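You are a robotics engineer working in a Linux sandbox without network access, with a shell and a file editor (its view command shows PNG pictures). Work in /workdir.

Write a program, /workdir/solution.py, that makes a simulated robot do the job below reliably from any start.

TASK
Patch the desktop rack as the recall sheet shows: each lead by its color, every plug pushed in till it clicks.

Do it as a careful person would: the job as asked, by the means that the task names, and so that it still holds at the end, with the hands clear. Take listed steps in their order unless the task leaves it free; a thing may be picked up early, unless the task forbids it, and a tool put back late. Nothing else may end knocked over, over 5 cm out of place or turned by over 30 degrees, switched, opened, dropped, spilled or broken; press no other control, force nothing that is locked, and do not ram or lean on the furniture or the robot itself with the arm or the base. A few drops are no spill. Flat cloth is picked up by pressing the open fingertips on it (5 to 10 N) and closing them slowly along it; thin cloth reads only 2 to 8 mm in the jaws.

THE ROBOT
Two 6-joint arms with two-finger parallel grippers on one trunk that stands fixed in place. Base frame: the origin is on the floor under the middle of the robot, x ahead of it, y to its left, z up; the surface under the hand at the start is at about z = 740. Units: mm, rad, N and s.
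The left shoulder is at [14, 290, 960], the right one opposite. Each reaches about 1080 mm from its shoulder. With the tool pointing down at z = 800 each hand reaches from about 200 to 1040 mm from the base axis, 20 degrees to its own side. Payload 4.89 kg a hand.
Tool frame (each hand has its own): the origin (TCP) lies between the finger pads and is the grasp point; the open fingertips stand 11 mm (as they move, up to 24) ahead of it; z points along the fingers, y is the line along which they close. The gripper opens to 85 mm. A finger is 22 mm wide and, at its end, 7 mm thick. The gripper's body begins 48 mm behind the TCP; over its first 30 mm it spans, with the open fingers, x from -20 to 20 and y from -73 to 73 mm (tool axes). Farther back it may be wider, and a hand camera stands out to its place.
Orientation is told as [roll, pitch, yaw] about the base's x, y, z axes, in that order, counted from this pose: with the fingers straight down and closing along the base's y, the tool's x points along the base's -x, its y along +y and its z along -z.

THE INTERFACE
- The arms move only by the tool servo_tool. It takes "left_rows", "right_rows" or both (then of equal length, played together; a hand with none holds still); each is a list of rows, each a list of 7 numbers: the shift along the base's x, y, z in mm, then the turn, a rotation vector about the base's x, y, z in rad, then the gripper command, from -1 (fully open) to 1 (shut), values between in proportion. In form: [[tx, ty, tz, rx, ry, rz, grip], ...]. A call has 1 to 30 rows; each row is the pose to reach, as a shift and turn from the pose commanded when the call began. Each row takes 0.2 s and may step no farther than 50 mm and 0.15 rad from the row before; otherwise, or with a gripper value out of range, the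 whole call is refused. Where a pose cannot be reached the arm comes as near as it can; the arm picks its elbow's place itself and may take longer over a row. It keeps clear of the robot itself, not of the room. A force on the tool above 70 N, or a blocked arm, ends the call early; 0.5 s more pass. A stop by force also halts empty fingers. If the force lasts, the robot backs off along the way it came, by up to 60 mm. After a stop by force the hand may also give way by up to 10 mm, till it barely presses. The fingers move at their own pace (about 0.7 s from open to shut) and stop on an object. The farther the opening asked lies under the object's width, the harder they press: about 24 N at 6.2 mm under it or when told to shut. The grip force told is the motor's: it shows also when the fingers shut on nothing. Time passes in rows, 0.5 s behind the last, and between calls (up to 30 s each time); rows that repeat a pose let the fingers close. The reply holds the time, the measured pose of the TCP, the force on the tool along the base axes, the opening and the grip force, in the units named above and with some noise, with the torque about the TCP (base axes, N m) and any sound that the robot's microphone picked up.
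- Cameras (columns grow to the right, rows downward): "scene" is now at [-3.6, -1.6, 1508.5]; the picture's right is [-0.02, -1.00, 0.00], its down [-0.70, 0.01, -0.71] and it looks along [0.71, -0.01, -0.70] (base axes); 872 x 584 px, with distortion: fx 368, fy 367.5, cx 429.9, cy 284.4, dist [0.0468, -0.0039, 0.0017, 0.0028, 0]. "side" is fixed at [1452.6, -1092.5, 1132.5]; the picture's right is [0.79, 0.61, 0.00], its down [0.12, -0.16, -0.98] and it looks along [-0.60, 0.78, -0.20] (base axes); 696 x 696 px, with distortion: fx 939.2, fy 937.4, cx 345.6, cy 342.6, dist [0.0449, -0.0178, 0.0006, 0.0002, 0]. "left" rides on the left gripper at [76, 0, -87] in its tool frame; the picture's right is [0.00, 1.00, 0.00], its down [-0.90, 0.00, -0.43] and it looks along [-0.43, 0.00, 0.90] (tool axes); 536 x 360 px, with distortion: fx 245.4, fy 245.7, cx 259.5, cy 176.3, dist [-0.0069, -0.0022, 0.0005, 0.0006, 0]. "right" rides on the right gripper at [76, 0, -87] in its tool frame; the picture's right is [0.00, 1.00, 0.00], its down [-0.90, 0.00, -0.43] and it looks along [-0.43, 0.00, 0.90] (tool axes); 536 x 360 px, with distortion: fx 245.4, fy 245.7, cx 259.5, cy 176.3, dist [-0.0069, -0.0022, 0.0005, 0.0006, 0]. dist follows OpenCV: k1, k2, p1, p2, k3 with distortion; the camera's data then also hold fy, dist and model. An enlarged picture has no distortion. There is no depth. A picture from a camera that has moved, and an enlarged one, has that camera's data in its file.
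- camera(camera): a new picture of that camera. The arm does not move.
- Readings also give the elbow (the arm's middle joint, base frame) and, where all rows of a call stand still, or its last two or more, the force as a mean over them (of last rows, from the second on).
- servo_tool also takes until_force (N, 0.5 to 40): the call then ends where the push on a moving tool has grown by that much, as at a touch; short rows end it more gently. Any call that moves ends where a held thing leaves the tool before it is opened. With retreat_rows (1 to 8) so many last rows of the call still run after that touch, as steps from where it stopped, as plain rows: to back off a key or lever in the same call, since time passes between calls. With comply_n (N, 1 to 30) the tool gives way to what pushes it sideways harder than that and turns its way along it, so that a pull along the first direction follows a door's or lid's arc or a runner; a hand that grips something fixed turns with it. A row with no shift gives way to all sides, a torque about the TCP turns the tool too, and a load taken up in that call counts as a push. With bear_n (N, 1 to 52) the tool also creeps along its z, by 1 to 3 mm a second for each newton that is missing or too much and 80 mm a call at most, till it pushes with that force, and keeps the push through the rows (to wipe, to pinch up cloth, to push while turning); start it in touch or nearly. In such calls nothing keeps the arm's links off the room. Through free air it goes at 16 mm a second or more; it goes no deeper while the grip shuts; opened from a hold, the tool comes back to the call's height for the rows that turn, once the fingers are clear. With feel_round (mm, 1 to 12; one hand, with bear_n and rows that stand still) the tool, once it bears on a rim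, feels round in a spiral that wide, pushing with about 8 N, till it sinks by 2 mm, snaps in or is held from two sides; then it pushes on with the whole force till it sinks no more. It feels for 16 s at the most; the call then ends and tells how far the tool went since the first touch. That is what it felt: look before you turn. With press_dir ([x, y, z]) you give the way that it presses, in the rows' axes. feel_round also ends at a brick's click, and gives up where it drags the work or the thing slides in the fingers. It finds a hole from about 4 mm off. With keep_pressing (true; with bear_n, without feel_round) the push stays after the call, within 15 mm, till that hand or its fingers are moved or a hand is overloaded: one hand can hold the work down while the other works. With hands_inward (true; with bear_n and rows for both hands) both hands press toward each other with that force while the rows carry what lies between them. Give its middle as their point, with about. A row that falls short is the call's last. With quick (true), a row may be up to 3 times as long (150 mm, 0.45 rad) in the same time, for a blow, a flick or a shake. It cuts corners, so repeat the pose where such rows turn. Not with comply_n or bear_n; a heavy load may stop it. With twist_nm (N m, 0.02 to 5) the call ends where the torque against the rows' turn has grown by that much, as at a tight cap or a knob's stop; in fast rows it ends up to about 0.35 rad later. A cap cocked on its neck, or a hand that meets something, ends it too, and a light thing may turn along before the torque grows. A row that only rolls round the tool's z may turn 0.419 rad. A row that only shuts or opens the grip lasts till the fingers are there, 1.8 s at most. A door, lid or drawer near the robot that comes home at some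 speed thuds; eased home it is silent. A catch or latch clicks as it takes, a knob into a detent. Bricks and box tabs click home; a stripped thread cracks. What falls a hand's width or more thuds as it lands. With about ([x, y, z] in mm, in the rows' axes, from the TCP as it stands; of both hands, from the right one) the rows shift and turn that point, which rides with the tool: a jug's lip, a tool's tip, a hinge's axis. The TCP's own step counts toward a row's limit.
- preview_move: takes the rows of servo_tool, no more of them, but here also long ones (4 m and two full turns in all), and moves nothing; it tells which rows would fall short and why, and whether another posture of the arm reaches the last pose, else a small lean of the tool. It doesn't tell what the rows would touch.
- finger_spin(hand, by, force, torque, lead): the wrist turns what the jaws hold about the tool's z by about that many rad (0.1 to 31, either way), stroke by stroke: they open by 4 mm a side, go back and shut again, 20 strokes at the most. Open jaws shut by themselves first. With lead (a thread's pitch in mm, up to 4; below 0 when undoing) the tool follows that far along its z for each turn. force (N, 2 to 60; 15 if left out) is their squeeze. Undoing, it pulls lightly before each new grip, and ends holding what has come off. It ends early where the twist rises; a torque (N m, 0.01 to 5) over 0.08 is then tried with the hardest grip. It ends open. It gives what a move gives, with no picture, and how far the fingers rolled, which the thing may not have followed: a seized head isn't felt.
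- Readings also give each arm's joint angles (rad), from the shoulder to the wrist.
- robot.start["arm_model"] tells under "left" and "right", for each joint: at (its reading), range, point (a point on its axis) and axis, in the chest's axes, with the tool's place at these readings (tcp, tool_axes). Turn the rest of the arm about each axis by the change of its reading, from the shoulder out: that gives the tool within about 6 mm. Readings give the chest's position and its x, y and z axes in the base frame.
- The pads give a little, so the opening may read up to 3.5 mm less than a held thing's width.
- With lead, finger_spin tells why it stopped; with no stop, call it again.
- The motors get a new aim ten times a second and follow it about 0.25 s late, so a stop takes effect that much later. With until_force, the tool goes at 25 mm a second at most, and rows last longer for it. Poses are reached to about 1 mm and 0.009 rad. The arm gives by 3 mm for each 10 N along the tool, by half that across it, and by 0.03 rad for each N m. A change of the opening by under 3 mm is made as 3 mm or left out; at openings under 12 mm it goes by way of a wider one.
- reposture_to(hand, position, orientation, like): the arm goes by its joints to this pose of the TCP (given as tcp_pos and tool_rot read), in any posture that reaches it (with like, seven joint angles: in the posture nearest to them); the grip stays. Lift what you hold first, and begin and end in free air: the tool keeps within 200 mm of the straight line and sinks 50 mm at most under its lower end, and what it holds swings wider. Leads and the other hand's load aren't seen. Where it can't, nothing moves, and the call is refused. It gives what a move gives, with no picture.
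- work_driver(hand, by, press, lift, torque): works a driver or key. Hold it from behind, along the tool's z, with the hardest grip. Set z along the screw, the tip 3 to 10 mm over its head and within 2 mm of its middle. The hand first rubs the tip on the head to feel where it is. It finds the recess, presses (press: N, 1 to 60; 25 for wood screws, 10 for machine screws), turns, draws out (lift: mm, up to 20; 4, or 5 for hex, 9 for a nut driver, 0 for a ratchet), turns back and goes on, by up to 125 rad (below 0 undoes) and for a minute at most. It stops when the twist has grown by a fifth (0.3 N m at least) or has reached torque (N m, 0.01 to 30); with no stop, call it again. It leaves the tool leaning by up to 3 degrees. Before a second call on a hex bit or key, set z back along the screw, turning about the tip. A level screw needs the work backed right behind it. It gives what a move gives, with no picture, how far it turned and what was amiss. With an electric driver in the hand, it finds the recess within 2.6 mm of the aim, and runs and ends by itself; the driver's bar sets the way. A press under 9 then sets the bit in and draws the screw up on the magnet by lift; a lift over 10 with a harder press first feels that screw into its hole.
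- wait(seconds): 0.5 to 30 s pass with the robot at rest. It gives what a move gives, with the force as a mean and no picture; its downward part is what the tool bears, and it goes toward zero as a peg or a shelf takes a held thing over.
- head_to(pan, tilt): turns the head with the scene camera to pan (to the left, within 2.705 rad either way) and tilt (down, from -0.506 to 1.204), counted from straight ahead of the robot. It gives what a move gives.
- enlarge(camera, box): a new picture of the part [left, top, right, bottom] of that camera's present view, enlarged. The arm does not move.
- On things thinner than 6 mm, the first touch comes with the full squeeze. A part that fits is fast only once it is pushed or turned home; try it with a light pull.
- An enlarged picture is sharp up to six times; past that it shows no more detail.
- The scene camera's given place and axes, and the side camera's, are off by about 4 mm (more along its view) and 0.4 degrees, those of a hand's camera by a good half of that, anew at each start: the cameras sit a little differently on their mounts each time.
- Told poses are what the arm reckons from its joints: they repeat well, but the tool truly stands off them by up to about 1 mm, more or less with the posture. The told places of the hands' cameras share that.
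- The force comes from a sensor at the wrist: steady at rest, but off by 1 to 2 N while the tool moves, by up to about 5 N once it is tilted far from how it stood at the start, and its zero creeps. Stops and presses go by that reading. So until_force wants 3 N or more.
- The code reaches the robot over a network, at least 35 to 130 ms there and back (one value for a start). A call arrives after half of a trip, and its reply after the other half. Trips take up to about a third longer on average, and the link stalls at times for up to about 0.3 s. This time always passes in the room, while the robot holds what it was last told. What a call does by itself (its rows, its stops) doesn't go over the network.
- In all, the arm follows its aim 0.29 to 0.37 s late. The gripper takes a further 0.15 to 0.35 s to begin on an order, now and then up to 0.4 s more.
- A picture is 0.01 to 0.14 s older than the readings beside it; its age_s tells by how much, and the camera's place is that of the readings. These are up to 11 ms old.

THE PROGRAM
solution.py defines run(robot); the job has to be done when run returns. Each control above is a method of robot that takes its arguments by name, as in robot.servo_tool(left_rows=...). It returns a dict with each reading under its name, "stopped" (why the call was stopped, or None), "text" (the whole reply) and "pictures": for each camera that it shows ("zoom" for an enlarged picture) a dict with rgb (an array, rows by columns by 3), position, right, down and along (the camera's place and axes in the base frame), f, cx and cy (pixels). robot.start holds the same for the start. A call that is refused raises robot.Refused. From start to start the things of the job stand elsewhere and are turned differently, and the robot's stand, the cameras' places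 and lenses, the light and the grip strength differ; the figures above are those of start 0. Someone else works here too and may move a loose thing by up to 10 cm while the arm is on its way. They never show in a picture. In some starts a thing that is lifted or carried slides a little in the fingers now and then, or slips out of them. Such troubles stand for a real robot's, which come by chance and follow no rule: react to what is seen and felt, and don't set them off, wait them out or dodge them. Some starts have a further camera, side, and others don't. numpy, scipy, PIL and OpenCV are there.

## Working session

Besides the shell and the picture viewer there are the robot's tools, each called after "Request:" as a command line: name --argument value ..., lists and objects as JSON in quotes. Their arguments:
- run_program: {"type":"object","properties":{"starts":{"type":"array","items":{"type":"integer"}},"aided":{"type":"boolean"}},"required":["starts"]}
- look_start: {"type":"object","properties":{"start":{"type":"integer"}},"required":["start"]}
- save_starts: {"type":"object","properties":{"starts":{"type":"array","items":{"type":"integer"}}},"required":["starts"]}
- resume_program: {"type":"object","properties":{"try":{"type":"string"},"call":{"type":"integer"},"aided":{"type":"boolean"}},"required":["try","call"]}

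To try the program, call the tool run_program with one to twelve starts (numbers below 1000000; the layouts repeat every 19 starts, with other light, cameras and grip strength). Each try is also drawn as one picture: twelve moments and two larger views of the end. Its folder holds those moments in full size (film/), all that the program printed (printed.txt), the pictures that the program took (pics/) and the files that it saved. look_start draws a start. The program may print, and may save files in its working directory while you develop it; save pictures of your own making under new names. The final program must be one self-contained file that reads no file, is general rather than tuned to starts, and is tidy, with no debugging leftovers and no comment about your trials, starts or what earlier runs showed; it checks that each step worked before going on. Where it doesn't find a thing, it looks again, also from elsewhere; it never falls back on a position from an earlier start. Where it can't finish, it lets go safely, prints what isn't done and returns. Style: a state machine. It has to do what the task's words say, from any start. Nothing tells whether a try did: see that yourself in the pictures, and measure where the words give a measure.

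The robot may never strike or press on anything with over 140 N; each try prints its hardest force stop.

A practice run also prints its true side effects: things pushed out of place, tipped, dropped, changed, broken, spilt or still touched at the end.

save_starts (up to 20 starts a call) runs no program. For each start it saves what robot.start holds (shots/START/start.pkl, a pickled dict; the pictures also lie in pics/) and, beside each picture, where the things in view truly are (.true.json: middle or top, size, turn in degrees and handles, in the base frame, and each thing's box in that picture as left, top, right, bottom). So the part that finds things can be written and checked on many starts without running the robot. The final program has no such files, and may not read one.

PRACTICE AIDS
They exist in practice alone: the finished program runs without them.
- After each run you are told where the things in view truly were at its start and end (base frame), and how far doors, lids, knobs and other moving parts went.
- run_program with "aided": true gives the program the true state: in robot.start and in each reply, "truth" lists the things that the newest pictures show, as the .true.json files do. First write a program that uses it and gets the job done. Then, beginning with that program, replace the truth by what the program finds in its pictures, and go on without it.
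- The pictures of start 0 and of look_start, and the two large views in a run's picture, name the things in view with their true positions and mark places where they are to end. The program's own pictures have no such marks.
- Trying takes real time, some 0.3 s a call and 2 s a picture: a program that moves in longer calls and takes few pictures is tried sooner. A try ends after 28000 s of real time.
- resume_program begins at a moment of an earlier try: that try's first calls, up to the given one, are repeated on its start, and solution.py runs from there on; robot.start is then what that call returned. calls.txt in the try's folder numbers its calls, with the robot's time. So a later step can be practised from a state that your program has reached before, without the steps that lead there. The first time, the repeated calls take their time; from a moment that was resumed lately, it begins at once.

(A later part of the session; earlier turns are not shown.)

```bash
cd /workdir && cat src/g_job.py
```

```text
# ---------------------------------------------------------------- the job

HIGH = 1130.0
LOOKOUTS = [("right", 740, -40), ("left", 740, 200), ("right", 740, -220), ("left", 620, 40), ("right", 840, -40)]
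HOLD_DOWN = 30.0
MAX_ATTEMPTS = 7
MAX_SETBACKS = 25


class State(Enum):
    FIND_RACK = auto()
    READ_SHEET = auto()
    FIND_LEADS = auto()
    CHOOSE = auto()
    FIND_PLUG = auto()
    PICK = auto()
    HAND_OVER = auto()
    LAY_DOWN = auto()
    AIM = auto()
    STEADY = auto()
    INSERT = auto()
    PUSH = auto()
    REGRIP = auto()
    VERIFY = auto()
    RECOVER = auto()
    FINISH = auto()
    DONE = auto()


class Job:
    """The state machine: each state is the method of its name, which returns the next state."""

    def __init__(self, robot):
        self.link = Link(robot)
        self.hands = {name: Hand(self.link, name) for name in HANDS}
        self.hands["left"].partner, self.hands["right"].partner = self.hands["right"], self.hands["left"]
        self.desk = Desk()
        self.wiring = None
        self.last_seen = {}
        self.order = []
        self.clicked = set()
        self.attempts = np.zeros(len(JACK_Y), int)
        self.setbacks = self.misses = 0
        self.colour = self.jack = self.plug = self.plan = self.grip = None
        self.pressing = self.free = None

    def run(self, state=State.FIND_RACK):
        while state is not State.DONE:
            SNAP(self, state)  #D
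            try:
                state = getattr(self, state.name.lower())()
            except (Setback, self.link.robot.Refused) as trouble:
                print(f"{state.name}: {trouble}")
                self.setbacks += 1
                state = State.DONE if state is State.FINISH or self.setbacks > MAX_SETBACKS + 2 else State.RECOVER

    # ------------------------------------------------------------ getting to know the desk

    def find_rack(self):
        for hand in self.hands.values():
            self.park(hand)
        for name, x, y in LOOKOUTS:
            hand = self.hands[name]
            hand.follow([within_reach(hand, Pose(np.array([x, y, HIGH]), DOWN))], step=45.0)
            picture = hand.look()
            rack, match = RACK_BAND.find(picture, np.arange(450.0, 1050.0, 8), np.arange(-350.0, 350.0, 6))
            rack, share = RACK_BAND.fit(picture, rack, (12, 6, 3, 1.5))
            D('rack', RK(rack), match, share)  #D
            whole = picture.shows(picture.project(rack.to_world(RACK_BAND.samples))).mean() > 0.9
            if whole and match > 0.3 and share > 0.5:
                self.desk.rack = rack
                return State.CHOOSE if self.order else State.READ_SHEET
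            self.park(hand)
        print("The rack is not to be found.")
        return State.FINISH

    def read_sheet(self):
        rack = self.desk.rack
        for hand, pose in self.sheet_views():
            self.park(hand.partner)
            hand.follow([pose], step=45.0)
            picture = hand.look()
            sheet, match = SHEET_BAND.find(picture, rack.p[0] + np.arange(-260.0, -40.0, 6),
                                           rack.p[1] + np.arange(-150.0, 150.0, 6))
            if match > 0.4:
                picture = hand.look(sheet.to_world(SHEET_BAND.outline.points))
                sheet, share = SHEET_BAND.fit(picture, sheet, (12, 6, 3, 1.5))
                self.wiring = read_wiring(picture, sheet) if share > 0.5 else None
                D('sheet', RK(sheet), match, share, self.wiring)  #D
            if self.wiring:
                self.desk.sheet = sheet
                return State.FIND_LEADS
        print("The recall sheet cannot be read.")
        return State.FINISH

    def sheet_views(self):
        """Poses above the sheet's top from which a camera, tilted back, sees its face; the best first."""
        expected = self.desk.rack.shifted(-85 * self.desk.rack.R[:, 0])
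        dots = expected.to_world(SHEET_DOTS * [1, 1.2, 1])
        normal = expected.carrying(SHEET_BAND.plane).R[:, 2]
        views = []
        for hand, ahead in itertools.product(self.hands.values(), (120, 80, 40, 0, -40)):
            options = []
            for aside, back, roll in itertools.product((0, 70, 140, 210), (0.0, 0.2, 0.4), (0.0, 0.3)):
                place = np.array([expected.p[0] + ahead, expected.p[1] + hand.side * aside, 1085.0])
                pose = Pose(place, turn(-hand.side * roll * X) @ turn(back * Y) @ DOWN)
                lens = hand.view_from(pose)
                pixels, rays = lens.project(dots), lens.camera.p - dots
                if (hand.arm.posture(pose)[0] > 15 and np.all(pixels > 25)
                        and np.all(pixels < [lens.size[0] - 25, lens.size[1] / 2])):
                    options.append(((rays @ normal / np.linalg.norm(rays, axis=1) ** 2).min(), hand, pose))
            views += sorted(options, key=lambda view: -view[0])[:1]
        return [view[1:] for view in sorted(views, key=lambda view: -view[0])[:5]]

    def find_leads(self):
        """Look beside both ends of the rack. Leads nearer to it go first, so that none is dragged over another."""
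        rack = self.desk.rack
        for hand in sorted(self.hands.values(), key=lambda hand: -hand.pose.p[0]):
            place = rack.to_world([20, hand.side * 310, 0])
            hand, picture = self.overlook(place)
            for colour in LEAD_COLOURS:
                plugs = self.plugs_in(picture, colour, place)
                if len(plugs) > len(self.last_seen.get(colour, [])):
                    self.last_seen[colour] = plugs
        sides = {colour: rack.to_local(plugs[0].p)[1] for colour, plugs in self.last_seen.items()}
        for colour in sorted(self.wiring, key=lambda colour: abs(sides.get(colour, np.inf))):
            jacks = sorted(self.wiring[colour], key=lambda jack: abs(JACK_Y[jack] - sides.get(colour, 0)))
            self.order += [(colour, jack) for jack in jacks]
        D('order', self.order, RK(self.desk.rack))  #D
        return State.CHOOSE

    # ------------------------------------------------------------ one plug after the other

    def choose(self):
        for self.colour, self.jack in self.order:
            if self.jack not in self.clicked and self.attempts[self.jack] < MAX_ATTEMPTS:
                self.attempts[self.jack] += 1
                self.misses = 0
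                return State.REGRIP if self.jack in self.desk.seated else State.FIND_PLUG
        return State.VERIFY

    def find_plug(self):
        rack = self.desk.rack
        before_jack = self.desk.jack(self.jack, 60).p
        places = [rack.to_world([x, y, 0]) for x, y in ((70, -290), (70, 290), (130, -120), (130, 120),
                                                         (140, -330), (140, 330), (0, -420), (0, 420))]
        seen = [plug.p for plug in self.last_seen.get(self.colour, [])]
        places.sort(key=lambda place: np.linalg.norm(place - (seen or [before_jack])[0]))
        for place in [0.7 * place + 0.3 * before_jack for place in seen[:1]] + places:
            hand, picture = self.overlook(place)
            plugs = self.plugs_in(picture, self.colour, place)
            if plugs:
                self.last_seen[self.colour] = plugs
                self.plug, self.plan = plugs[0], self.make_plan(plugs[0])
                return State.PICK
        raise Setback(f"no loose {self.colour} plug is to be seen")

    def make_plan(self, plug):
        plan = plan_for(self.hands, self.desk, plug, self.jack)
        if plan is None:
            plan = Plan(any_grip(self.hands, self.desk, plug), None, np.inf)
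        if plan.first is None:
            raise Setback(f"no hand can take the {self.colour} plug where it lies")
        D('plan', PL(plug), *[(g.hand.name, HL(g.held), round(np.degrees(g.roll))) for g in (plan.first, plan.second) if g], plan.cost)  #D
        return plan

    def pick(self):
        for _ in range(3):
            earlier = self.plan.first
            self.plug = self.look_closely(earlier, self.plug)
            self.plan = self.make_plan(self.plug)
            grip = self.plan.first
            if grip.hand is earlier.hand and grip.held.axis @ earlier.held.axis > 0:
                break
        hand, pose, away = grip.hand, grip.pose(self.plug), grip.away(self.plug)
        self.park(hand.partner)
        hand.open_to(grip.opening)
        travel(hand, self.desk, pose.shifted(13 * away), step=12.0)
        hand.settle(pose.shifted(13 * away), within=0.6)
        free = hand.rest()
        touched = hand.shift(-15.5 * away, step=1.3, until_force=4.0)
        D('down', touched, (hand.pose.p - pose.p), hand.force - free)  #D
        if touched:
            hand.ease(free)
            hand.shift(0.4 * away)
        self.close_on(grip, self.plug)
        self.carry_through(hand, [hand.pose.shifted(28 * away)])
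        self.last_seen[self.colour] = self.last_seen[self.colour][1:] or [self.plug]
        if self.plan.cost == np.inf:
            return State.LAY_DOWN
        return State.HAND_OVER if self.plan.second else State.AIM

    def look_closely(self, grip, plug):
        """The lying plug, seen anew from just above it."""
        hand = grip.hand
        self.park(hand.partner)
        end = plug.at(38.0 if grip.held.axis[0] < 0 else -26.0)
        pose = grip.pose(plug)
        over = (end - pose.p) @ plug.axis * plug.axis + 42 * grip.away(plug)
        hand.open_to(grip.opening + 8)
        travel(hand, self.desk, within_reach(hand, pose.shifted(over)))
        picture = hand.look(np.vstack([plug.at(np.array([-42, 54])) + 20 * side for side in (X, -X, Y, -Y)]))
        plugs = self.plugs_in(picture, self.colour, plug.at(16.0), span=22)
        if not plugs:
            raise Setback(f"the {self.colour} plug is not where it was seen")
        return min(plugs, key=lambda found: np.linalg.norm(found.p - plug.p))

    def close_on(self, grip, plug):
        hand = grip.hand
        hand.open_to(0.0)
        D('closed', hand.width, hand.link.readings[hand.name + '_grasp_force'])  #D
        if abs(hand.width - grip.thickness) > 2.0:
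            hand.open_to(grip.opening)
            hand.shift(30 * grip.away(plug))
            raise Setback("the jaws did not close on the plug")
        held = plug.into(hand.pose)
        hand.held, self.grip = Plug(held.p * [1, 0, 1], unit(held.axis * [1, 0, 1])), grip

    def hand_over(self):
        giver, taker = self.grip.hand, self.plan.second.hand
        place = meeting(self.grip, self.plan.second, self.desk, self.jack)
        self.carry(giver, place.giver.pose(place.plug))
        grip, plug = place.taker, giver.held.out_of(giver.pose)
        taker.open_to(grip.opening + 8)
        travel(taker, self.desk, within_reach(taker, grip.pose(plug).shifted(45 * grip.away(plug) + 8 * plug.axis)))
        picture = taker.look(plug.at(np.array([-25, 65])))
        giver.cover_in(picture)
        plug, share = fit_plug([picture], self.colour, plug, grip.away(plug), (2, 2, 0.7, 0.05, 0.02), (6, 3, 1.5))
        D('offered', PL(plug), HL(plug.into(giver.pose)), 'was', HL(giver.held), share)  #D
        if share < 0.5:
            raise Setback("the offered plug is not made out")
        pose, away = grip.pose(plug), grip.away(plug)
        taker.follow([pose.shifted(16 * away)], step=12.0)
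        taker.settle(pose.shifted(16 * away), within=0.6)
        if taker.shift(-16 * away, step=3.0, until_force=5.0):
            taker.shift(40 * away)
            raise Setback("the taking hand met something")
        taker.settle(pose, within=0.6)
        self.close_on(grip, plug)
        self.let_go(giver, place.giver.away(plug), 20.0)
        self.park(giver)
        return State.AIM

    def lay_down(self):
        self.put_down(self.grip.hand)
        return State.CHOOSE

    def aim(self):
        """From above the jack, measure the rack and the held plug with the same camera."""
        hand = self.grip.hand
        for _ in range(2):
            grip = insertion(hand, self.desk, hand.held, self.jack, last_gap=12.0) or self.grip
            ready = grip.pose(self.desk.jack(self.jack, READY_GAP + 2))
            self.carry(hand, within_reach(hand, ready.shifted(LOOK_HEIGHT * Z)))
            before = self.desk.jack(self.jack).p
            self.track_rack(hand.look())
            self.measure_held(hand)
            if np.linalg.norm(self.desk.jack(self.jack).p - before) < 6:
                break
        self.grip = (insertion(hand, self.desk, hand.held, self.jack)
                     or insertion(hand, self.desk, hand.held, self.jack, last_gap=12.0))
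        if self.grip is None:
            self.grip = grip
            return State.LAY_DOWN
        D('insertion roll', np.degrees(self.grip.roll), self.grip.cost)  #D
        return State.STEADY

    def measure_held(self, hand):
        guess, up = hand.held.out_of(hand.pose), -hand.pose.R[:, 2]
        picture = hand.look(guess.at(np.array([-PIN - 10, PLUG_REAR + 8])), bare=True)
        best, most = None, 0.0
        for slide, pitch in itertools.product((0, -6, 6, -12, 12), (0, -0.2, 0.2)):
            swing = turn(pitch * hand.pose.R[:, 1])
            start = Plug(guess.at(20.0) + (slide - 20) * swing @ guess.axis, swing @ guess.axis)
            plug, share = fit_plug([picture], self.colour, start, up, (3, 0.5, 1.5, 0.015, 0.04), (4, 2, 1))
            if share > most:
                best, most = plug, share
            if most > 0.72:
                break
        D('held', HL(best.into(hand.pose)), 'was', HL(hand.held), most)  #D
        if most < 0.55:
            raise Setback("the plug in the hand is not made out")
        hand.held = best.into(hand.pose)

    def steady(self):
        """Hold the rack down with the other hand, as it slides more easily than a plug goes home."""
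        hand, press = self.grip.hand.partner, holding_down(self.grip, self.desk, self.jack)
        if press is None:
            raise Setback("the other hand cannot hold the rack")
        hand.open_to(0.0)
        travel(hand, self.desk, press.pose.shifted(14 * Z), step=40.0)
        free, self.pressing = hand.force, hand
        hand.play([hand.pose] * 12, bear_n=HOLD_DOWN, press_dir=[0, 0, -1], keep_pressing=True)
        D('press', self.desk.rack.to_local(press.pose.p), 'at', hand.pose.p - press.pose.p, hand.force - free, press.cost)  #D
        if (hand.force - free)[2] < HOLD_DOWN / 2 or abs(hand.pose.p[2] - press.pose.p[2]) > 6:
            raise Setback("the other hand does not bear on the rack")
        return State.PUSH if self.jack in self.desk.seated else State.INSERT

    def insert(self):
        """Bring the pin into the mouth of the jack, feeling round for it if it meets the rim."""
        hand, out = self.grip.hand, self.desk.rack.R[:, 0]
        ready, tip = self.grip.pose(self.desk.jack(self.jack, READY_GAP)), hand.held.at(-PIN)
        aim = ready  #D
        ready = ready.shifted(TEST_OFFSET(self))  #D
        self.carry_through(hand, [ready.shifted(25 * Z + out), ready])
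        hand.settle(ready, tip)
        self.free = hand.rest()
        off = lambda: self.desk.rack.R.T @ (hand.pose.to_world(tip) - aim.to_world(tip))  #D
        D('ready', off())  #D
        hand.shift(-13.5 * out, step=1.5, until_force=8.0)
        D('probe depth', PIN - self.gap(), 'F', hand.force - self.free, 'at', off())  #D
        self.check_hold(hand)
        if self.gap() > PIN - 6.5:
            hand.play([hand.pose] * 4, bear_n=9.0, feel_round=3.0, press_dir=[*map(float, -out)])
            D('felt depth', PIN - self.gap(), 'F', hand.force - self.free, 'at', off())  #D
            self.check_hold(hand)
        if self.gap() > PIN - 6.5:
            hand.follow([ready], step=5.0)
            self.misses += 1
            self.lift_off()
            return State.AIM if self.misses < 3 else State.LAY_DOWN
        self.desk.seated[self.jack] = self.colour
        sideways = hand.rest() - self.free
        hand.shift(0.25 * (sideways - (sideways @ out) * out))
        D('eased', sideways, '->', hand.force - self.free, 'at', off())  #D
        return State.PUSH

    def push(self):
        """Push until the plug clicks, or as far as the hand may, and take both hands away."""
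        hand, out = self.grip.hand, self.desk.rack.R[:, 0]
        room = min(self.desk.rack_distance(hand.pose.shifted(-way * out).to_world(hand.skin()[:-12])).min() + way
                   for way in (0.0, max(self.gap(), 0.0)))
        way, clicks = min(self.gap(), room - 1) + 5.0, self.link.clicks
        for _ in range(4):
            reply = hand.play([hand.pose.shifted(-part * way * out) for part in (0.33, 0.67, 1.0, 1.0, 1.0)])
            D('push', way, 'gap', self.gap(), 'F', hand.force - self.free, self.link.clicks - clicks, 'room', room, 'other', hand.partner.force)  #D
            if self.link.clicks > clicks:
                self.clicked.add(self.jack)
            if self.jack in self.clicked or reply["stopped"] or (hand.force - self.free) @ out > 24:
                break
            way = 3.0
        hand.ease(self.free)
        self.leave_plug(hand)
        self.lift_off()
        return State.CHOOSE

    def regrip(self):
        """Take anew a plug that stands in its jack short of home."""
        gap = self.measure_gap(self.colour, self.jack)
        if gap is None:
            del self.desk.seated[self.jack]
            return State.CHOOSE
        if gap < 1.0 and self.attempts[self.jack] > 2:
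            self.clicked.add(self.jack)
            return State.CHOOSE
        grip = cheapest(taking_over(hand, self.others_seated(), self.jack) for hand in self.hands.values())
        if grip is None:
            raise Setback(f"no hand reaches jack {self.jack + 1}")
        hand, plug = grip.hand, self.desk.jack(self.jack, gap)
        pose, away = grip.pose(plug), grip.away(plug)
        self.park(hand.partner)
        hand.open_to(grip.opening + 3)
        travel(hand, self.desk, pose.shifted(25 * away + 2 * plug.axis), step=15.0)
        hand.settle(pose.shifted(16 * away), within=0.6)
        if hand.shift(-16 * away, step=3.0, until_force=5.0):
            hand.shift(30 * away)
            raise Setback("the hand met something beside the plug")
        hand.settle(pose, within=0.6)
        self.free = hand.rest()
        self.close_on(grip, plug)
        return State.STEADY

    def gap(self):
        """How far the held plug stands short of home."""
        hand, home = self.grip.hand, self.desk.jack(self.jack)
        return (hand.held.out_of(hand.pose).p - home.p) @ home.axis

    # ------------------------------------------------------------ the end, and trouble

    def verify(self):
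        for self.colour, self.jack in sorted(self.order, key=lambda item: item[1]):
            if self.jack in self.clicked:
                gap = self.measure_gap(self.colour, self.jack)
                if gap is not None and gap > 3.0:
                    self.clicked.discard(self.jack)
                    return State.CHOOSE
        return State.FINISH

    def recover(self):
        self.lift_off()
        for hand in self.hands.values():
            if hand.held is not None and hand.width > 3.0:
                (self.leave_plug if self.jack in self.desk.seated else self.put_down)(hand)
            hand.held = None
        return State.FIND_RACK if self.setbacks < MAX_SETBACKS else State.FINISH

    def finish(self):
        missing = [f"{colour} in jack {jack + 1}" for colour, jack in self.order if jack not in self.clicked]
        if missing or not self.order:
            print("Not done:", ", ".join(missing) or "no lead is patched")
        else:
            print("All plugs have clicked in as the sheet shows.")
        for hand in self.hands.values():
            self.park(hand)
        return State.DONE

    # ------------------------------------------------------------ looking

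    def overlook(self, place):
        """Look down on a place with the nearer hand; returns the hand and its picture."""
        options = []
        for hand, height, back in itertools.product(self.hands.values(), (900.0, 950.0, 1010.0), (0, 50, 100)):
            pose = within_reach(hand, Pose(np.array([place[0] + 45 - back, place[1], height]), DOWN))
            cost = (strain(hand, self.desk, pose, 85) / 4 + (height - 900) / 100 + back / 60
                    + abs(place[1] - hand.arm.base[1]) / 200 - 3 * pose.R[2, 2])
            options.append((cost, hand, pose))
        _, hand, pose = min(options, key=lambda option: option[0])
        self.park(hand.partner)
        hand.opening = 85.0 if self.desk.rack_distance(hand.pose.p) > 120 else hand.opening
        travel(hand, self.desk, pose, step=40.0)
        hand.open_to(85.0)
        if not hand.calibrated:
            hand.calibrate()
        picture = hand.look()
        self.track_rack(picture)
        return hand, picture

    def track_rack(self, picture):
        """Take the rack's place from a picture, if it shows enough of it."""
        shown = picture.shows(picture.project(self.desk.rack.to_world(RACK_BAND.outline.points))).mean()
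        if shown > 0.1:
            rack, share = RACK_BAND.fit(picture, self.desk.rack, (8, 4, 2, 1, 0.7))
            D('track', RK(rack), 'shown', shown, 'share', share)  #D
            if share < 0.6:
                raise Setback("the rack is not where it was")
            self.desk.rack = rack

    def plugs_in(self, picture, colour, place, span=230):
        """The loose plugs of that colour round a place, those nearer to the rack's middle first."""
        picture.cover(self.desk.rack_corners())
        for jack in self.desk.seated:
            corners = list(itertools.product((0, 58), (-8, 8), (-8, 8)))
            picture.cover(Pose(self.desk.jack(jack).p, self.desk.rack.R).to_world(corners))
        plugs = []
        for guess in spot_plugs(picture, colour, place, span)[:4]:
            plug, share = fit_plug([picture], colour, guess, Z, (3, 3, 2, 0.1, 0.06), (4, 2, 1))
            if share > 0.5 or span < 50: D('  spot', colour, PL(plug), guess.score, share)  #D
            if share > 0.68 and all(np.linalg.norm(plug.at(16.0) - other.at(16.0)) > 10 for other in plugs):
                plugs.append(plug)
        return sorted(plugs[:2], key=lambda plug: abs(self.desk.rack.to_local(plug.p)[1]))

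    def measure_gap(self, colour, jack):
        """How far the plug stands out of the jack, seen from here or else from above; None if there is none."""
        home = self.desk.jack(jack)
        span = home.at(np.array([0, 75]))
        near = [hand for hand in self.hands.values() if np.linalg.norm(hand.pose.p - home.p - 110 * Z) < 110]
        for aside in ([None] if near else []) + [0, -60, 60]:
            hand = near[0] if aside is None else self.overlook(home.p + aside * Y)[0]
            gap = gap_at(hand.look(np.vstack([span + 30 * Y, span - 30 * Y])), self.desk, jack, colour)
            D('gap', jack, gap)  #D
            if gap is not None:
                return gap
        return None

    def others_seated(self):
        return Desk(self.desk.rack, self.desk.sheet, {k: v for k, v in self.desk.seated.items() if k != self.jack})

    # ------------------------------------------------------------ moving

    def park(self, hand):
        """Out of the way: high up and beside the robot."""
        home = Pose(np.array([560.0, hand.side * 480, HIGH]), DOWN)
        if np.linalg.norm(hand.pose.p - home.p) < 10:
            return
        if self.desk.sheet is None:
            hand.follow([Pose(np.array([*hand.pose.p[:2], HIGH]), hand.pose.R), home], step=45.0)
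        else:
            travel(hand, self.desk, home, step=45.0)

    def check_hold(self, hand):
        if hand.width < 4.0:
            hand.held = None
            raise Setback("the plug has slipped out of the jaws")

    def carry_through(self, hand, corners):
        stopped = hand.follow(corners, step=10.0, until_force=12.0)
        self.check_hold(hand)
        if stopped:
            raise Setback("the lead or the hand is caught")

    def carry(self, hand, goal):
        """Bring the held plug round the front of the rack, so that its cable stays clear of the corner."""
        rack, start = self.desk.rack, hand.pose
        now, then = (rack.to_local(hand.held.out_of(pose).p) for pose in (start, goal))
        if now[0] < then[0] - 15 and abs(now[1]) > RACK_END:
            ahead = start.shifted(rack.R @ [then[0] - now[0], 0, (then[2] - now[2]) / 2])
            corner = within_reach(hand, Pose(ahead.p, start.toward(goal, 0.3).R))
            if Room(hand, self.desk).at(corner) > 8:
                self.carry_through(hand, Room(hand, self.desk).way_to(corner))
        self.carry_through(hand, Room(hand, self.desk).way_to(goal, margin=8.0))

    def let_go(self, hand, away, opening):
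        hand.open_to(opening)
        hand.held = None
        hand.follow([within_reach(hand, hand.pose.shifted(45 * away))], step=12.0)

    def leave_plug(self, hand):
        plug = self.desk.jack(self.jack)
        self.let_go(hand, unit(self.grip.away(plug) + 0.15 * plug.axis), self.grip.opening)

    def lift_off(self):
        """Take the hand that holds the rack down away."""
        hand, self.pressing = self.pressing, None
        if hand is not None:
            hand.shift(30 * Z)
            self.park(hand)

    def put_down(self, hand):
        plug = resting_place(self.hands, hand, self.desk, self.jack)
        if plug is None:
            now = hand.held.out_of(hand.pose)
            plug = Plug(np.array([*now.p[:2], LYING_Z]), unit(now.axis * [1, 1, 0]))
        D('put down', PL(plug))  #D
        over = within_reach(hand, holding_pose(plug, hand.held, 0.0).shifted(14 * Z))
        try:
            hand.follow(Room(hand, self.desk).way_to(over), step=10.0, until_force=14.0)
        except Setback:
            pass
        hand.shift((DESK_Z + 3 - hand.held.out_of(hand.pose).p[2]) * Z, step=2.0, until_force=4.0)
        self.last_seen[self.colour] = [hand.held.out_of(hand.pose)]
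        self.let_go(hand, Z, 22.0)


def run(robot):
    Job(robot).run()
```

```bash
cd /workdir && cat src/d_hand.py src/f_plan.py
```

```text
# ---------------------------------------------------------------- one hand

class Setback(Exception):
    """A step did not work out; the job goes on from looking again."""


class Link:
    """The robot and its latest readings."""

    def __init__(self, robot):
        self.robot = robot
        self.readings = dict(robot.start)
        self.clicks = 0

    def call(self, control, **arguments):
        reply = getattr(self.robot, control)(**arguments)
        self.readings.update(reply)
        self.clicks += bool(re.search(r"heard:.*(snap|click)", reply["text"]))
        return reply


class Hand:
    """An arm with its gripper and its camera."""

    def __init__(self, link, name):
        self.link, self.name, self.side = link, name, SIDE[name]
        self.arm = Kinematics(link.robot.start, name)
        self.opening = 85.0
        self.held = self.partner = None
        self.camera_error = np.zeros(3)
        self.calibrated = False
        self.lens = Picture(link.robot.start["pictures"][name])
        self.mount = Pose(self.pose.to_local(self.lens.camera.p), self.pose.R.T @ self.lens.camera.R)

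    @property
    def pose(self):
        turned = Rotation.from_euler("xyz", self.link.readings[f"{self.name}_tool_rot"]).as_matrix()
        return Pose(np.array(self.link.readings[f"{self.name}_tcp_pos"], float), turned @ DOWN)

    @property
    def width(self):
        return self.link.readings[f"{self.name}_width"]

    @property
    def force(self):
        return np.array(self.link.readings[f"{self.name}_contact_force"], float)

    def play(self, poses, **options):
        """One call through poses that are counted from where the tool stands."""
        start, grip = self.pose, float(np.clip(1 - self.opening / 42.5, -1, 1))
        rows = [[*map(float, pose.p - start.p), *map(float, turn_between(start.R, pose.R)), grip] for pose in poses]
        return self.link.call("servo_tool", **{f"{self.name}_rows": rows}, **options)

    def follow(self, corners, step=30.0, **options):
        """Move through the corners; returns why the move was stopped, or None."""
        poses = list(path_through([self.pose, *corners], step, 0.12))
        while poses:
            start = self.pose
            count = 1
            while (count < min(len(poses), 30)
                   and np.linalg.norm(turn_between(start.R, poses[count].R)) < 2.4):
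                count += 1
            lead_in = list(path_through([start, poses[0]], 45.0, 0.14))[:-1]
            count = max(1, min(count, 30 - len(lead_in)))
            stopped = self.play((lead_in + poses[:count])[:30], **options)["stopped"]
            if stopped:
                return stopped
            poses = poses[count:]
        return None

    def settle(self, target, point=np.zeros(3), within=0.5, tries=3):
        """Correct the pose until the tool's `point` stands where it would at the target."""
        for _ in range(tries):
            miss = target.to_world(point) - self.pose.to_world(point)
            slant = np.linalg.norm(turn_between(self.pose.R, target.R))
            if np.linalg.norm(miss) < within and slant < 0.015:
                return
            self.follow([target if slant >= 0.015 else self.pose.shifted(miss)], step=10.0)

    def shift(self, by, step=10.0, **options):
        return self.follow([self.pose.shifted(by)], step, **options)

    def rest(self):
        """The force on the tool once it stands still."""
        self.play([self.pose] * 2)
        return self.force

    def ease(self, free):
        """Give way until the force is nearly that of the free tool."""
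        push = self.pose.R.T @ (self.rest() - free)
        self.shift(self.pose.R @ (push * [0.25, 0.2, 0.3]))

    def open_to(self, opening):
        if opening != self.opening:
            self.opening = opening
            self.play([self.pose] * 4)

    def look(self, points=None, bare=False):
        """A picture from this hand's camera, enlarged round the points if any are given.

        Unless it is wanted bare, what the gripper hides is left out."""
        if points is None:
            data = self.link.call("camera", camera=self.name)["pictures"][self.name]
        else:
            box = self.view_from(self.pose).box_round(points)
            data = self.link.call("enlarge", camera=self.name, box=box)["pictures"]["zoom"]
        picture = Picture(data, self.pose.R @ self.camera_error)
        if not bare:
            self.cover_in(picture)
        return picture

    def cover_in(self, picture):
        for part in gripper_parts(round(self.width))[:-1]:
            picture.cover(self.pose.to_world(part))

    def calibrate(self):
        """Find how the camera sits on its mount from where it sees the open fingers."""
        outline = finger_outline(85.0).out_of(self.pose)
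        picture, tool = self.look(outline.points, bare=True), self.pose
        fits = [fit_outline([picture], lambda error, eye: outline.out_of(Pose(-tool.R @ error, np.eye(3))),
                            [3, 3, 3], (4, 2, 1, 0.5, 0.3), np.array(start, float))
                for start in ((0, 0, 0), (3, 0, -3), (-3, 0, 3), (3, 0, 3), (-3, 0, -3))]
        error, share = max(fits, key=lambda fit: fit[1])
        D('calibrate', self.name, error, share)  #D
        if share > 0.6:
            self.camera_error, self.calibrated = self.camera_error + error, True

    def view_from(self, pose):
        """The camera as it would stand with the tool at that pose."""
        self.lens.camera = Pose(pose.to_world(self.mount.p + self.camera_error), pose.R @ self.mount.R)
        return self.lens

    def skin(self, width=None):
        """Points on the gripper and on the plug that it holds, in the tool frame."""
        points = gripper_points(round(self.width if width is None else width))
        if self.held is None:
            return points
        spine = self.held.at(np.arange(-PIN, PLUG_REAR, 6.0))
        return np.vstack([points, spine + PIN_R * Z])


def path_through(corners, step, turn_step):
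    for a, b in zip(corners, corners[1:]):
        count = int(np.ceil(max(np.linalg.norm(b.p - a.p) / step,
                                np.linalg.norm(turn_between(a.R, b.R)) / turn_step, 1)))
        for k in range(1, count + 1):
            yield a.toward(b, k / count)


# ---------------------------------------------------------------- ways through the room

class Body:
    """The room that an arm and its gripper take up at one pose."""

    def __init__(self, hand, pose, width):
        self.centres, self.radii = hand.arm.posture(pose)[2:]
        self.skin = cKDTree(pose.to_world(gripper_points(round(width))))

    def distance(self, other):
        return min((cdist(self.centres, other.centres) - self.radii[:, None] - other.radii).min(),
                   (other.skin.query(self.centres)[0] - self.radii).min(),
                   (self.skin.query(other.centres)[0] - other.radii).min(),
                   self.skin.query(other.skin.data[::2])[0].min())


def within_reach(hand, pose):
    """The pose, leant outward as far as it takes to reach it."""
    outward = unit((pose.p - hand.arm.base) * [1, 1, 0])
    for lean in np.arange(0, 0.85, 0.04):
        leant = Pose(pose.p, turn(lean * np.cross(outward, Z)) @ pose.R)
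        if hand.arm.posture(leant)[0] > hand.arm.SPARE_REACH + 4:
            return leant
    return pose


class Room:
    """The room that a hand has between the things on the desk and the other arm."""

    def __init__(self, hand, desk):
        self.hand, self.desk, self.skin = hand, desk, hand.skin()
        self.other = Body(hand.partner, hand.partner.pose, hand.partner.width)

    def at(self, pose):
        """How much there is at a pose; below 0 where the pose is out of reach."""
        hand, desk = self.hand, self.desk
        reach, twist, spheres, radii = hand.arm.posture(pose)
        if reach < hand.arm.SPARE_REACH / 2 or abs(twist) > hand.arm.MAX_TWIST + 0.05:
            return -100.0
        points = pose.to_world(self.skin)
        return min(desk.rack_distance(points).min(), desk.seated_distance(points), points[:, 2].min() - DESK_Z,
                   desk.sheet_distance(points).min() - 8, (desk.sheet_distance(spheres) - radii).min() - 4,
                   Body(hand, pose, hand.width).distance(self.other) - 8)

    def along(self, corners, enough):
        """The least along a way, counted up to `enough`."""
        least, last = enough, self.hand.arm.posture(corners[0])[1]
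        for pose in path_through(corners, 12.0, 0.1):
            twist = self.hand.arm.posture(pose)[1]
            if abs(twist - last) > 1.0:
                return -100.0
            last = twist
            least = min(least, self.at(pose))
            if least < min(enough, 4.0):
                break
        return least

    def way_to(self, goal, margin=12.0):
        """Corners of a clear way to the goal: straight if that will do, else over the things."""
        hand, start = self.hand, self.hand.pose
        enough = min(margin, self.at(start) - 1, self.at(goal) - 1)
        ways = [[goal]]
        for height in (0, 835, 870, 930, 1000, 1070, 1130):
            height = max(height, start.p[2], goal.p[2])
            up, over = (within_reach(hand, Pose(np.array([*pose.p[:2], height]), pose.R)) for pose in (start, goal))
            level = within_reach(hand, Pose((up.p + over.p) / 2, DOWN))
            bends = [within_reach(hand, Pose(np.array([a.p[0], b.p[1], height]), up.toward(over, 0.5).R))
                     for a, b in ((up, over), (over, up))]
            ways += [[up, over, goal], [up, level, over, goal]] + [[up, bend, over, goal] for bend in bends]
        rooms = []
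        for way in ways if self.at(goal) > 0 else []:
            rooms.append(self.along([start, *way], enough))
            if rooms[-1] >= enough:
                return way
        if max(rooms, default=0.0) < 4.0:
            raise Setback(f"there is no clear way for the {hand.name} arm")
        return ways[int(np.argmax(rooms))]


def travel(hand, desk, goal, step=30.0):
    """Go to the goal by a clear way."""
    for _ in range(3):
        if hand.follow(Room(hand, desk).way_to(goal), step):
            raise Setback(f"the {hand.name} hand was stopped on its way")
        if np.linalg.norm(hand.pose.p - goal.p) < 5:
            return
        D('fell short', hand.name, hand.pose.p, goal.p, hand.force)  #D
    raise Setback(f"the {hand.name} hand did not get where it should")
# ---------------------------------------------------------------- choosing grips

READY_GAP = 34.5
LOOK_HEIGHT = 56.0
CLEARANCE = 7.5
PIN_GRIP = -15.0
PRESS_X = 29.0


@dataclass
class Grip:
    """How a hand takes a plug: where it comes to lie in the tool, and the hand's roll about it."""
    hand: Hand
    held: Plug
    roll: float
    cost: float

    @property
    def thickness(self):
        return 2 * (PIN_R if self.held.p @ self.held.axis > 0 else BARREL_R)

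    @property
    def opening(self):
        return round(self.thickness + CLEARANCE)

    def pose(self, plug):
        return holding_pose(plug, self.held, self.roll)

    def away(self, plug):
        """The way by which the hand comes and leaves, square to the plug."""
        back = -self.pose(plug).R[:, 2]
        return unit(back - (back @ plug.axis) * plug.axis)


def held_at(along, tilt, depth, flipped=False):
    """A plug gripped `along` its axis and `depth` above the fingertips; the hand tilts toward its tip."""
    axis = turn(tilt * Y) @ -X
    if flipped:
        axis = axis * [-1, 1, 1]
    return Plug((fingertip_z(2 * BARREL_R) - depth) * Z - along * axis, axis)


def strain(hand, desk, pose, width):
    """0 for a pose with room and reach to spare, more as they get scarce, infinite without them."""
    reach, twist, spheres, radii = hand.arm.posture(pose)
    shares = [(reach - hand.arm.SPARE_REACH) / 25, (hand.arm.MAX_TWIST - abs(twist)) / 0.2]
    if min(shares) >= 0:
        points = pose.to_world(gripper_points(round(width)))
        shares += [(desk.rack_distance(points).min() - 1) / 5, (desk.seated_distance(points) - 1) / 4,
                   (desk.sheet_distance(points).min() - 10) / 20,
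                   ((desk.sheet_distance(spheres) - radii).min() - 8) / 25]
    return np.inf if min(shares) < 0 else 2 * sum(max(0.0, 1 - share) ** 2 for share in shares)


def cheapest(options):
    return min((option for option in options if option and option.cost < np.inf),
               key=lambda option: option.cost, default=None)


def insertion(hand, desk, held, jack, last_gap=0.0):
    """The best roll for pushing a plug held like this into the jack, or None."""
    def rolled(roll):
        ready, home = (holding_pose(desk.jack(jack, gap), held, roll) for gap in (READY_GAP, last_gap))
        cost = (roll / 0.45) ** 2 + strain(hand, desk, ready, 13)
        return Grip(hand, held, roll, cost if cost == np.inf else cost + strain(hand, desk, home, 20))

    return cheapest(rolled(-hand.side * roll) for roll in np.radians([0, 8, 15, 21, 27, 33, 39]))


def pick_up(hand, desk, plug, along, tilt, flipped=False):
    """The best roll for taking a lying plug at that place and tilt, or None."""
    def rolled(roll):
        depth = BARREL_R - 0.5 - 9 * abs(np.sin(tilt)) - 15 * abs(np.sin(roll))
        grip = Grip(hand, held_at(along, tilt, depth, flipped), roll, 0.0)
        grip.cost = (tilt / 0.25) ** 2 + (roll / 0.14) ** 2 + strain(hand, desk, grip.pose(plug), grip.opening)
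        return grip

    return cheapest(rolled(roll) for roll in np.radians([0, 5, -5, 9, -9, 12, -12, 15, -15, 18, -18]))


BARREL_GRIPS = list(itertools.product((22.0, 25.0, 28.0, 31.0), np.radians([0, 5, 9, 13, 16])))


def rear_cost(along):
    return ((along - 22) / 9) ** 2


def direct_grip(hand, desk, plug, jack):
    """The best grip with which this hand both takes the plug and pushes it in, or None."""
    options = []
    for along, tilt in BARREL_GRIPS:
        push = insertion(hand, desk, held_at(along, tilt, 4.5), jack)
        grip = push and pick_up(hand, desk, plug, along, tilt)
        if grip:
            grip.cost += push.cost + rear_cost(along)
            options.append(grip)
    return cheapest(options)


def taking_over(hand, desk, jack):
    """The best grip for pushing into the jack, for a hand that is handed the plug, or None."""
    options = []
    for along, tilt in BARREL_GRIPS:
        push = insertion(hand, desk, held_at(along, tilt, 6.5), jack)
        if push:
            push.cost += rear_cost(along) + (tilt / 0.3) ** 2
            options.append(push)
    return cheapest(options)


@dataclass
class Press:
    """The pose in which a hand's shut fingers rest on the rack's top."""
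    pose: Pose
    cost: float


def holding_down(grip, desk, jack):
    """How the other hand best holds the rack down while this grip pushes into the jack, or None."""
    hand, options = grip.hand.partner, []
    pushing = [Body(grip.hand, grip.pose(desk.jack(jack, gap)).shifted(up * Z), 20)
               for gap, up in ((0, 0), (READY_GAP, 0), (10, 40))]
    places = np.unique(np.clip(JACK_Y[jack] + hand.side * np.arange(110.0, 260.0, 30), -166, 166))
    for y, roll, tilt in itertools.product(places, np.radians([0, 12, 24, 34]), np.radians([0, 12, 24])):
        R = desk.rack.R @ turn(-hand.side * roll * X) @ turn(-tilt * Y) @ DOWN
        pose = Pose(desk.rack.to_world([PRESS_X, y, RACK_TOP]) - fingertip_z(0) * R[:, 2], R)
        cost = abs(y - JACK_Y[jack]) / 100 + (roll / 0.4) ** 2 + (tilt / 0.3) ** 2
        options.append(Press(pose, cost + strain(hand, desk, pose.shifted(15 * Z), 0)))
    best = None
    for option in sorted(options, key=lambda option: option.cost):
        if option.cost < (best.cost if best else np.inf):
            apart = min(Body(hand, option.pose, 0).distance(body) for body in pushing)
            option.cost += 4 * max(0, 1 - (apart - 15) / 35) ** 2 if apart > 15 else np.inf
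            best = cheapest([best, option])
    return best


@dataclass
class Meeting:
    """Where one hand, holding the pin, hands the plug to the other."""
    plug: Plug
    giver: Grip
    taker: Grip
    cost: float


def meeting(giver, taker, desk, jack):
    """The best place in front of the rack for a hand-over between these grips, or None."""
    options = []
    for y, gap, roll in itertools.product(np.arange(-180.0, 181.0, 30), (40.0, 25.0), np.radians([40, 52])):
        plug = Plug(desk.rack.to_world([RACK_FRONT + gap, y, JACK_HEIGHT + 70]), desk.rack.R[:, 0])
        grips = [Grip(grip.hand, grip.held, -grip.hand.side * roll, 0.0) for grip in (giver, taker)]
        cost = sum(strain(grip.hand, desk, grip.pose(plug), 26) for grip in grips)
        options.append(Meeting(plug, *grips, cost + ((y - JACK_Y[jack]) / 200) ** 2 + (40 - gap) / 40 + roll / 4))
    return cheapest(options)


@dataclass
class Plan:
    """The first grip on a lying plug, and the other hand's grip if it is to be handed over."""
    first: Grip
    second: Grip
    cost: float


def plan_for(hands, desk, plug, jack):
    """The best way to bring a lying plug into its jack, or None."""
    options = []
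    for hand in hands.values():
        grip = direct_grip(hand, desk, plug, jack)
        options.append(grip and Plan(grip, None, grip.cost))
    if cheapest(options) is None or cheapest(options).cost > 4:
        for hand in hands.values():
            first = cheapest(pick_up(hand, desk, plug, PIN_GRIP, tilt) for tilt in np.radians([0, 6, 12, 17]))
            second = first and taking_over(hand.partner, desk, jack)
            place = second and meeting(first, second, desk, jack)
            options.append(place and Plan(first, second, first.cost + second.cost + place.cost + 3))
    return cheapest(options)


def any_grip(hands, desk, plug):
    """The best grip for merely moving a lying plug, or None."""
    return cheapest(pick_up(hand, desk, plug, along, tilt, flipped) for hand, along, tilt, flipped in itertools.product(
        hands.values(), (16.0, 28.0, PIN_GRIP), np.radians([0, 10, -10, 20, -20]), (False, True)))


def resting_place(hands, hand, desk, jack):
    """Where to lay the held plug down so that it can be taken well, or None."""
    now = hand.held.out_of(hand.pose)
    here, heading = desk.rack.to_local(now.p), np.arctan2(now.axis[1], now.axis[0])
    options = []
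    for x, y, yaw in itertools.product((-20, 40, 100, 130), np.arange(-340.0, 341.0, 40),
                                       np.radians([0, 45, -45, 90, -90])):
        plug = Plug(desk.rack.to_world([x, y, LYING_Z - DESK_Z]), turn(yaw * Z) @ X)
        way = np.hypot(x - here[0], y - here[1])
        if way < 220 and desk.rack_distance(plug.at(np.array([-PIN, 20]))).min() > 15:
            outward = max(0, abs(y - JACK_Y[jack]) - abs(here[1] - JACK_Y[jack]))
            cost = way / 100 + outward / 30 + abs(yaw) + abs(np.sin((yaw - heading) / 2))
            options.append((cost + strain(hand, desk, holding_pose(plug, hand.held, 0.0), 22), plug))
    for cost, plug in sorted(options, key=lambda option: option[0])[:12]:
        if cost < np.inf and plan_for(hands, desk, plug, jack):
            return plug
    return None
```

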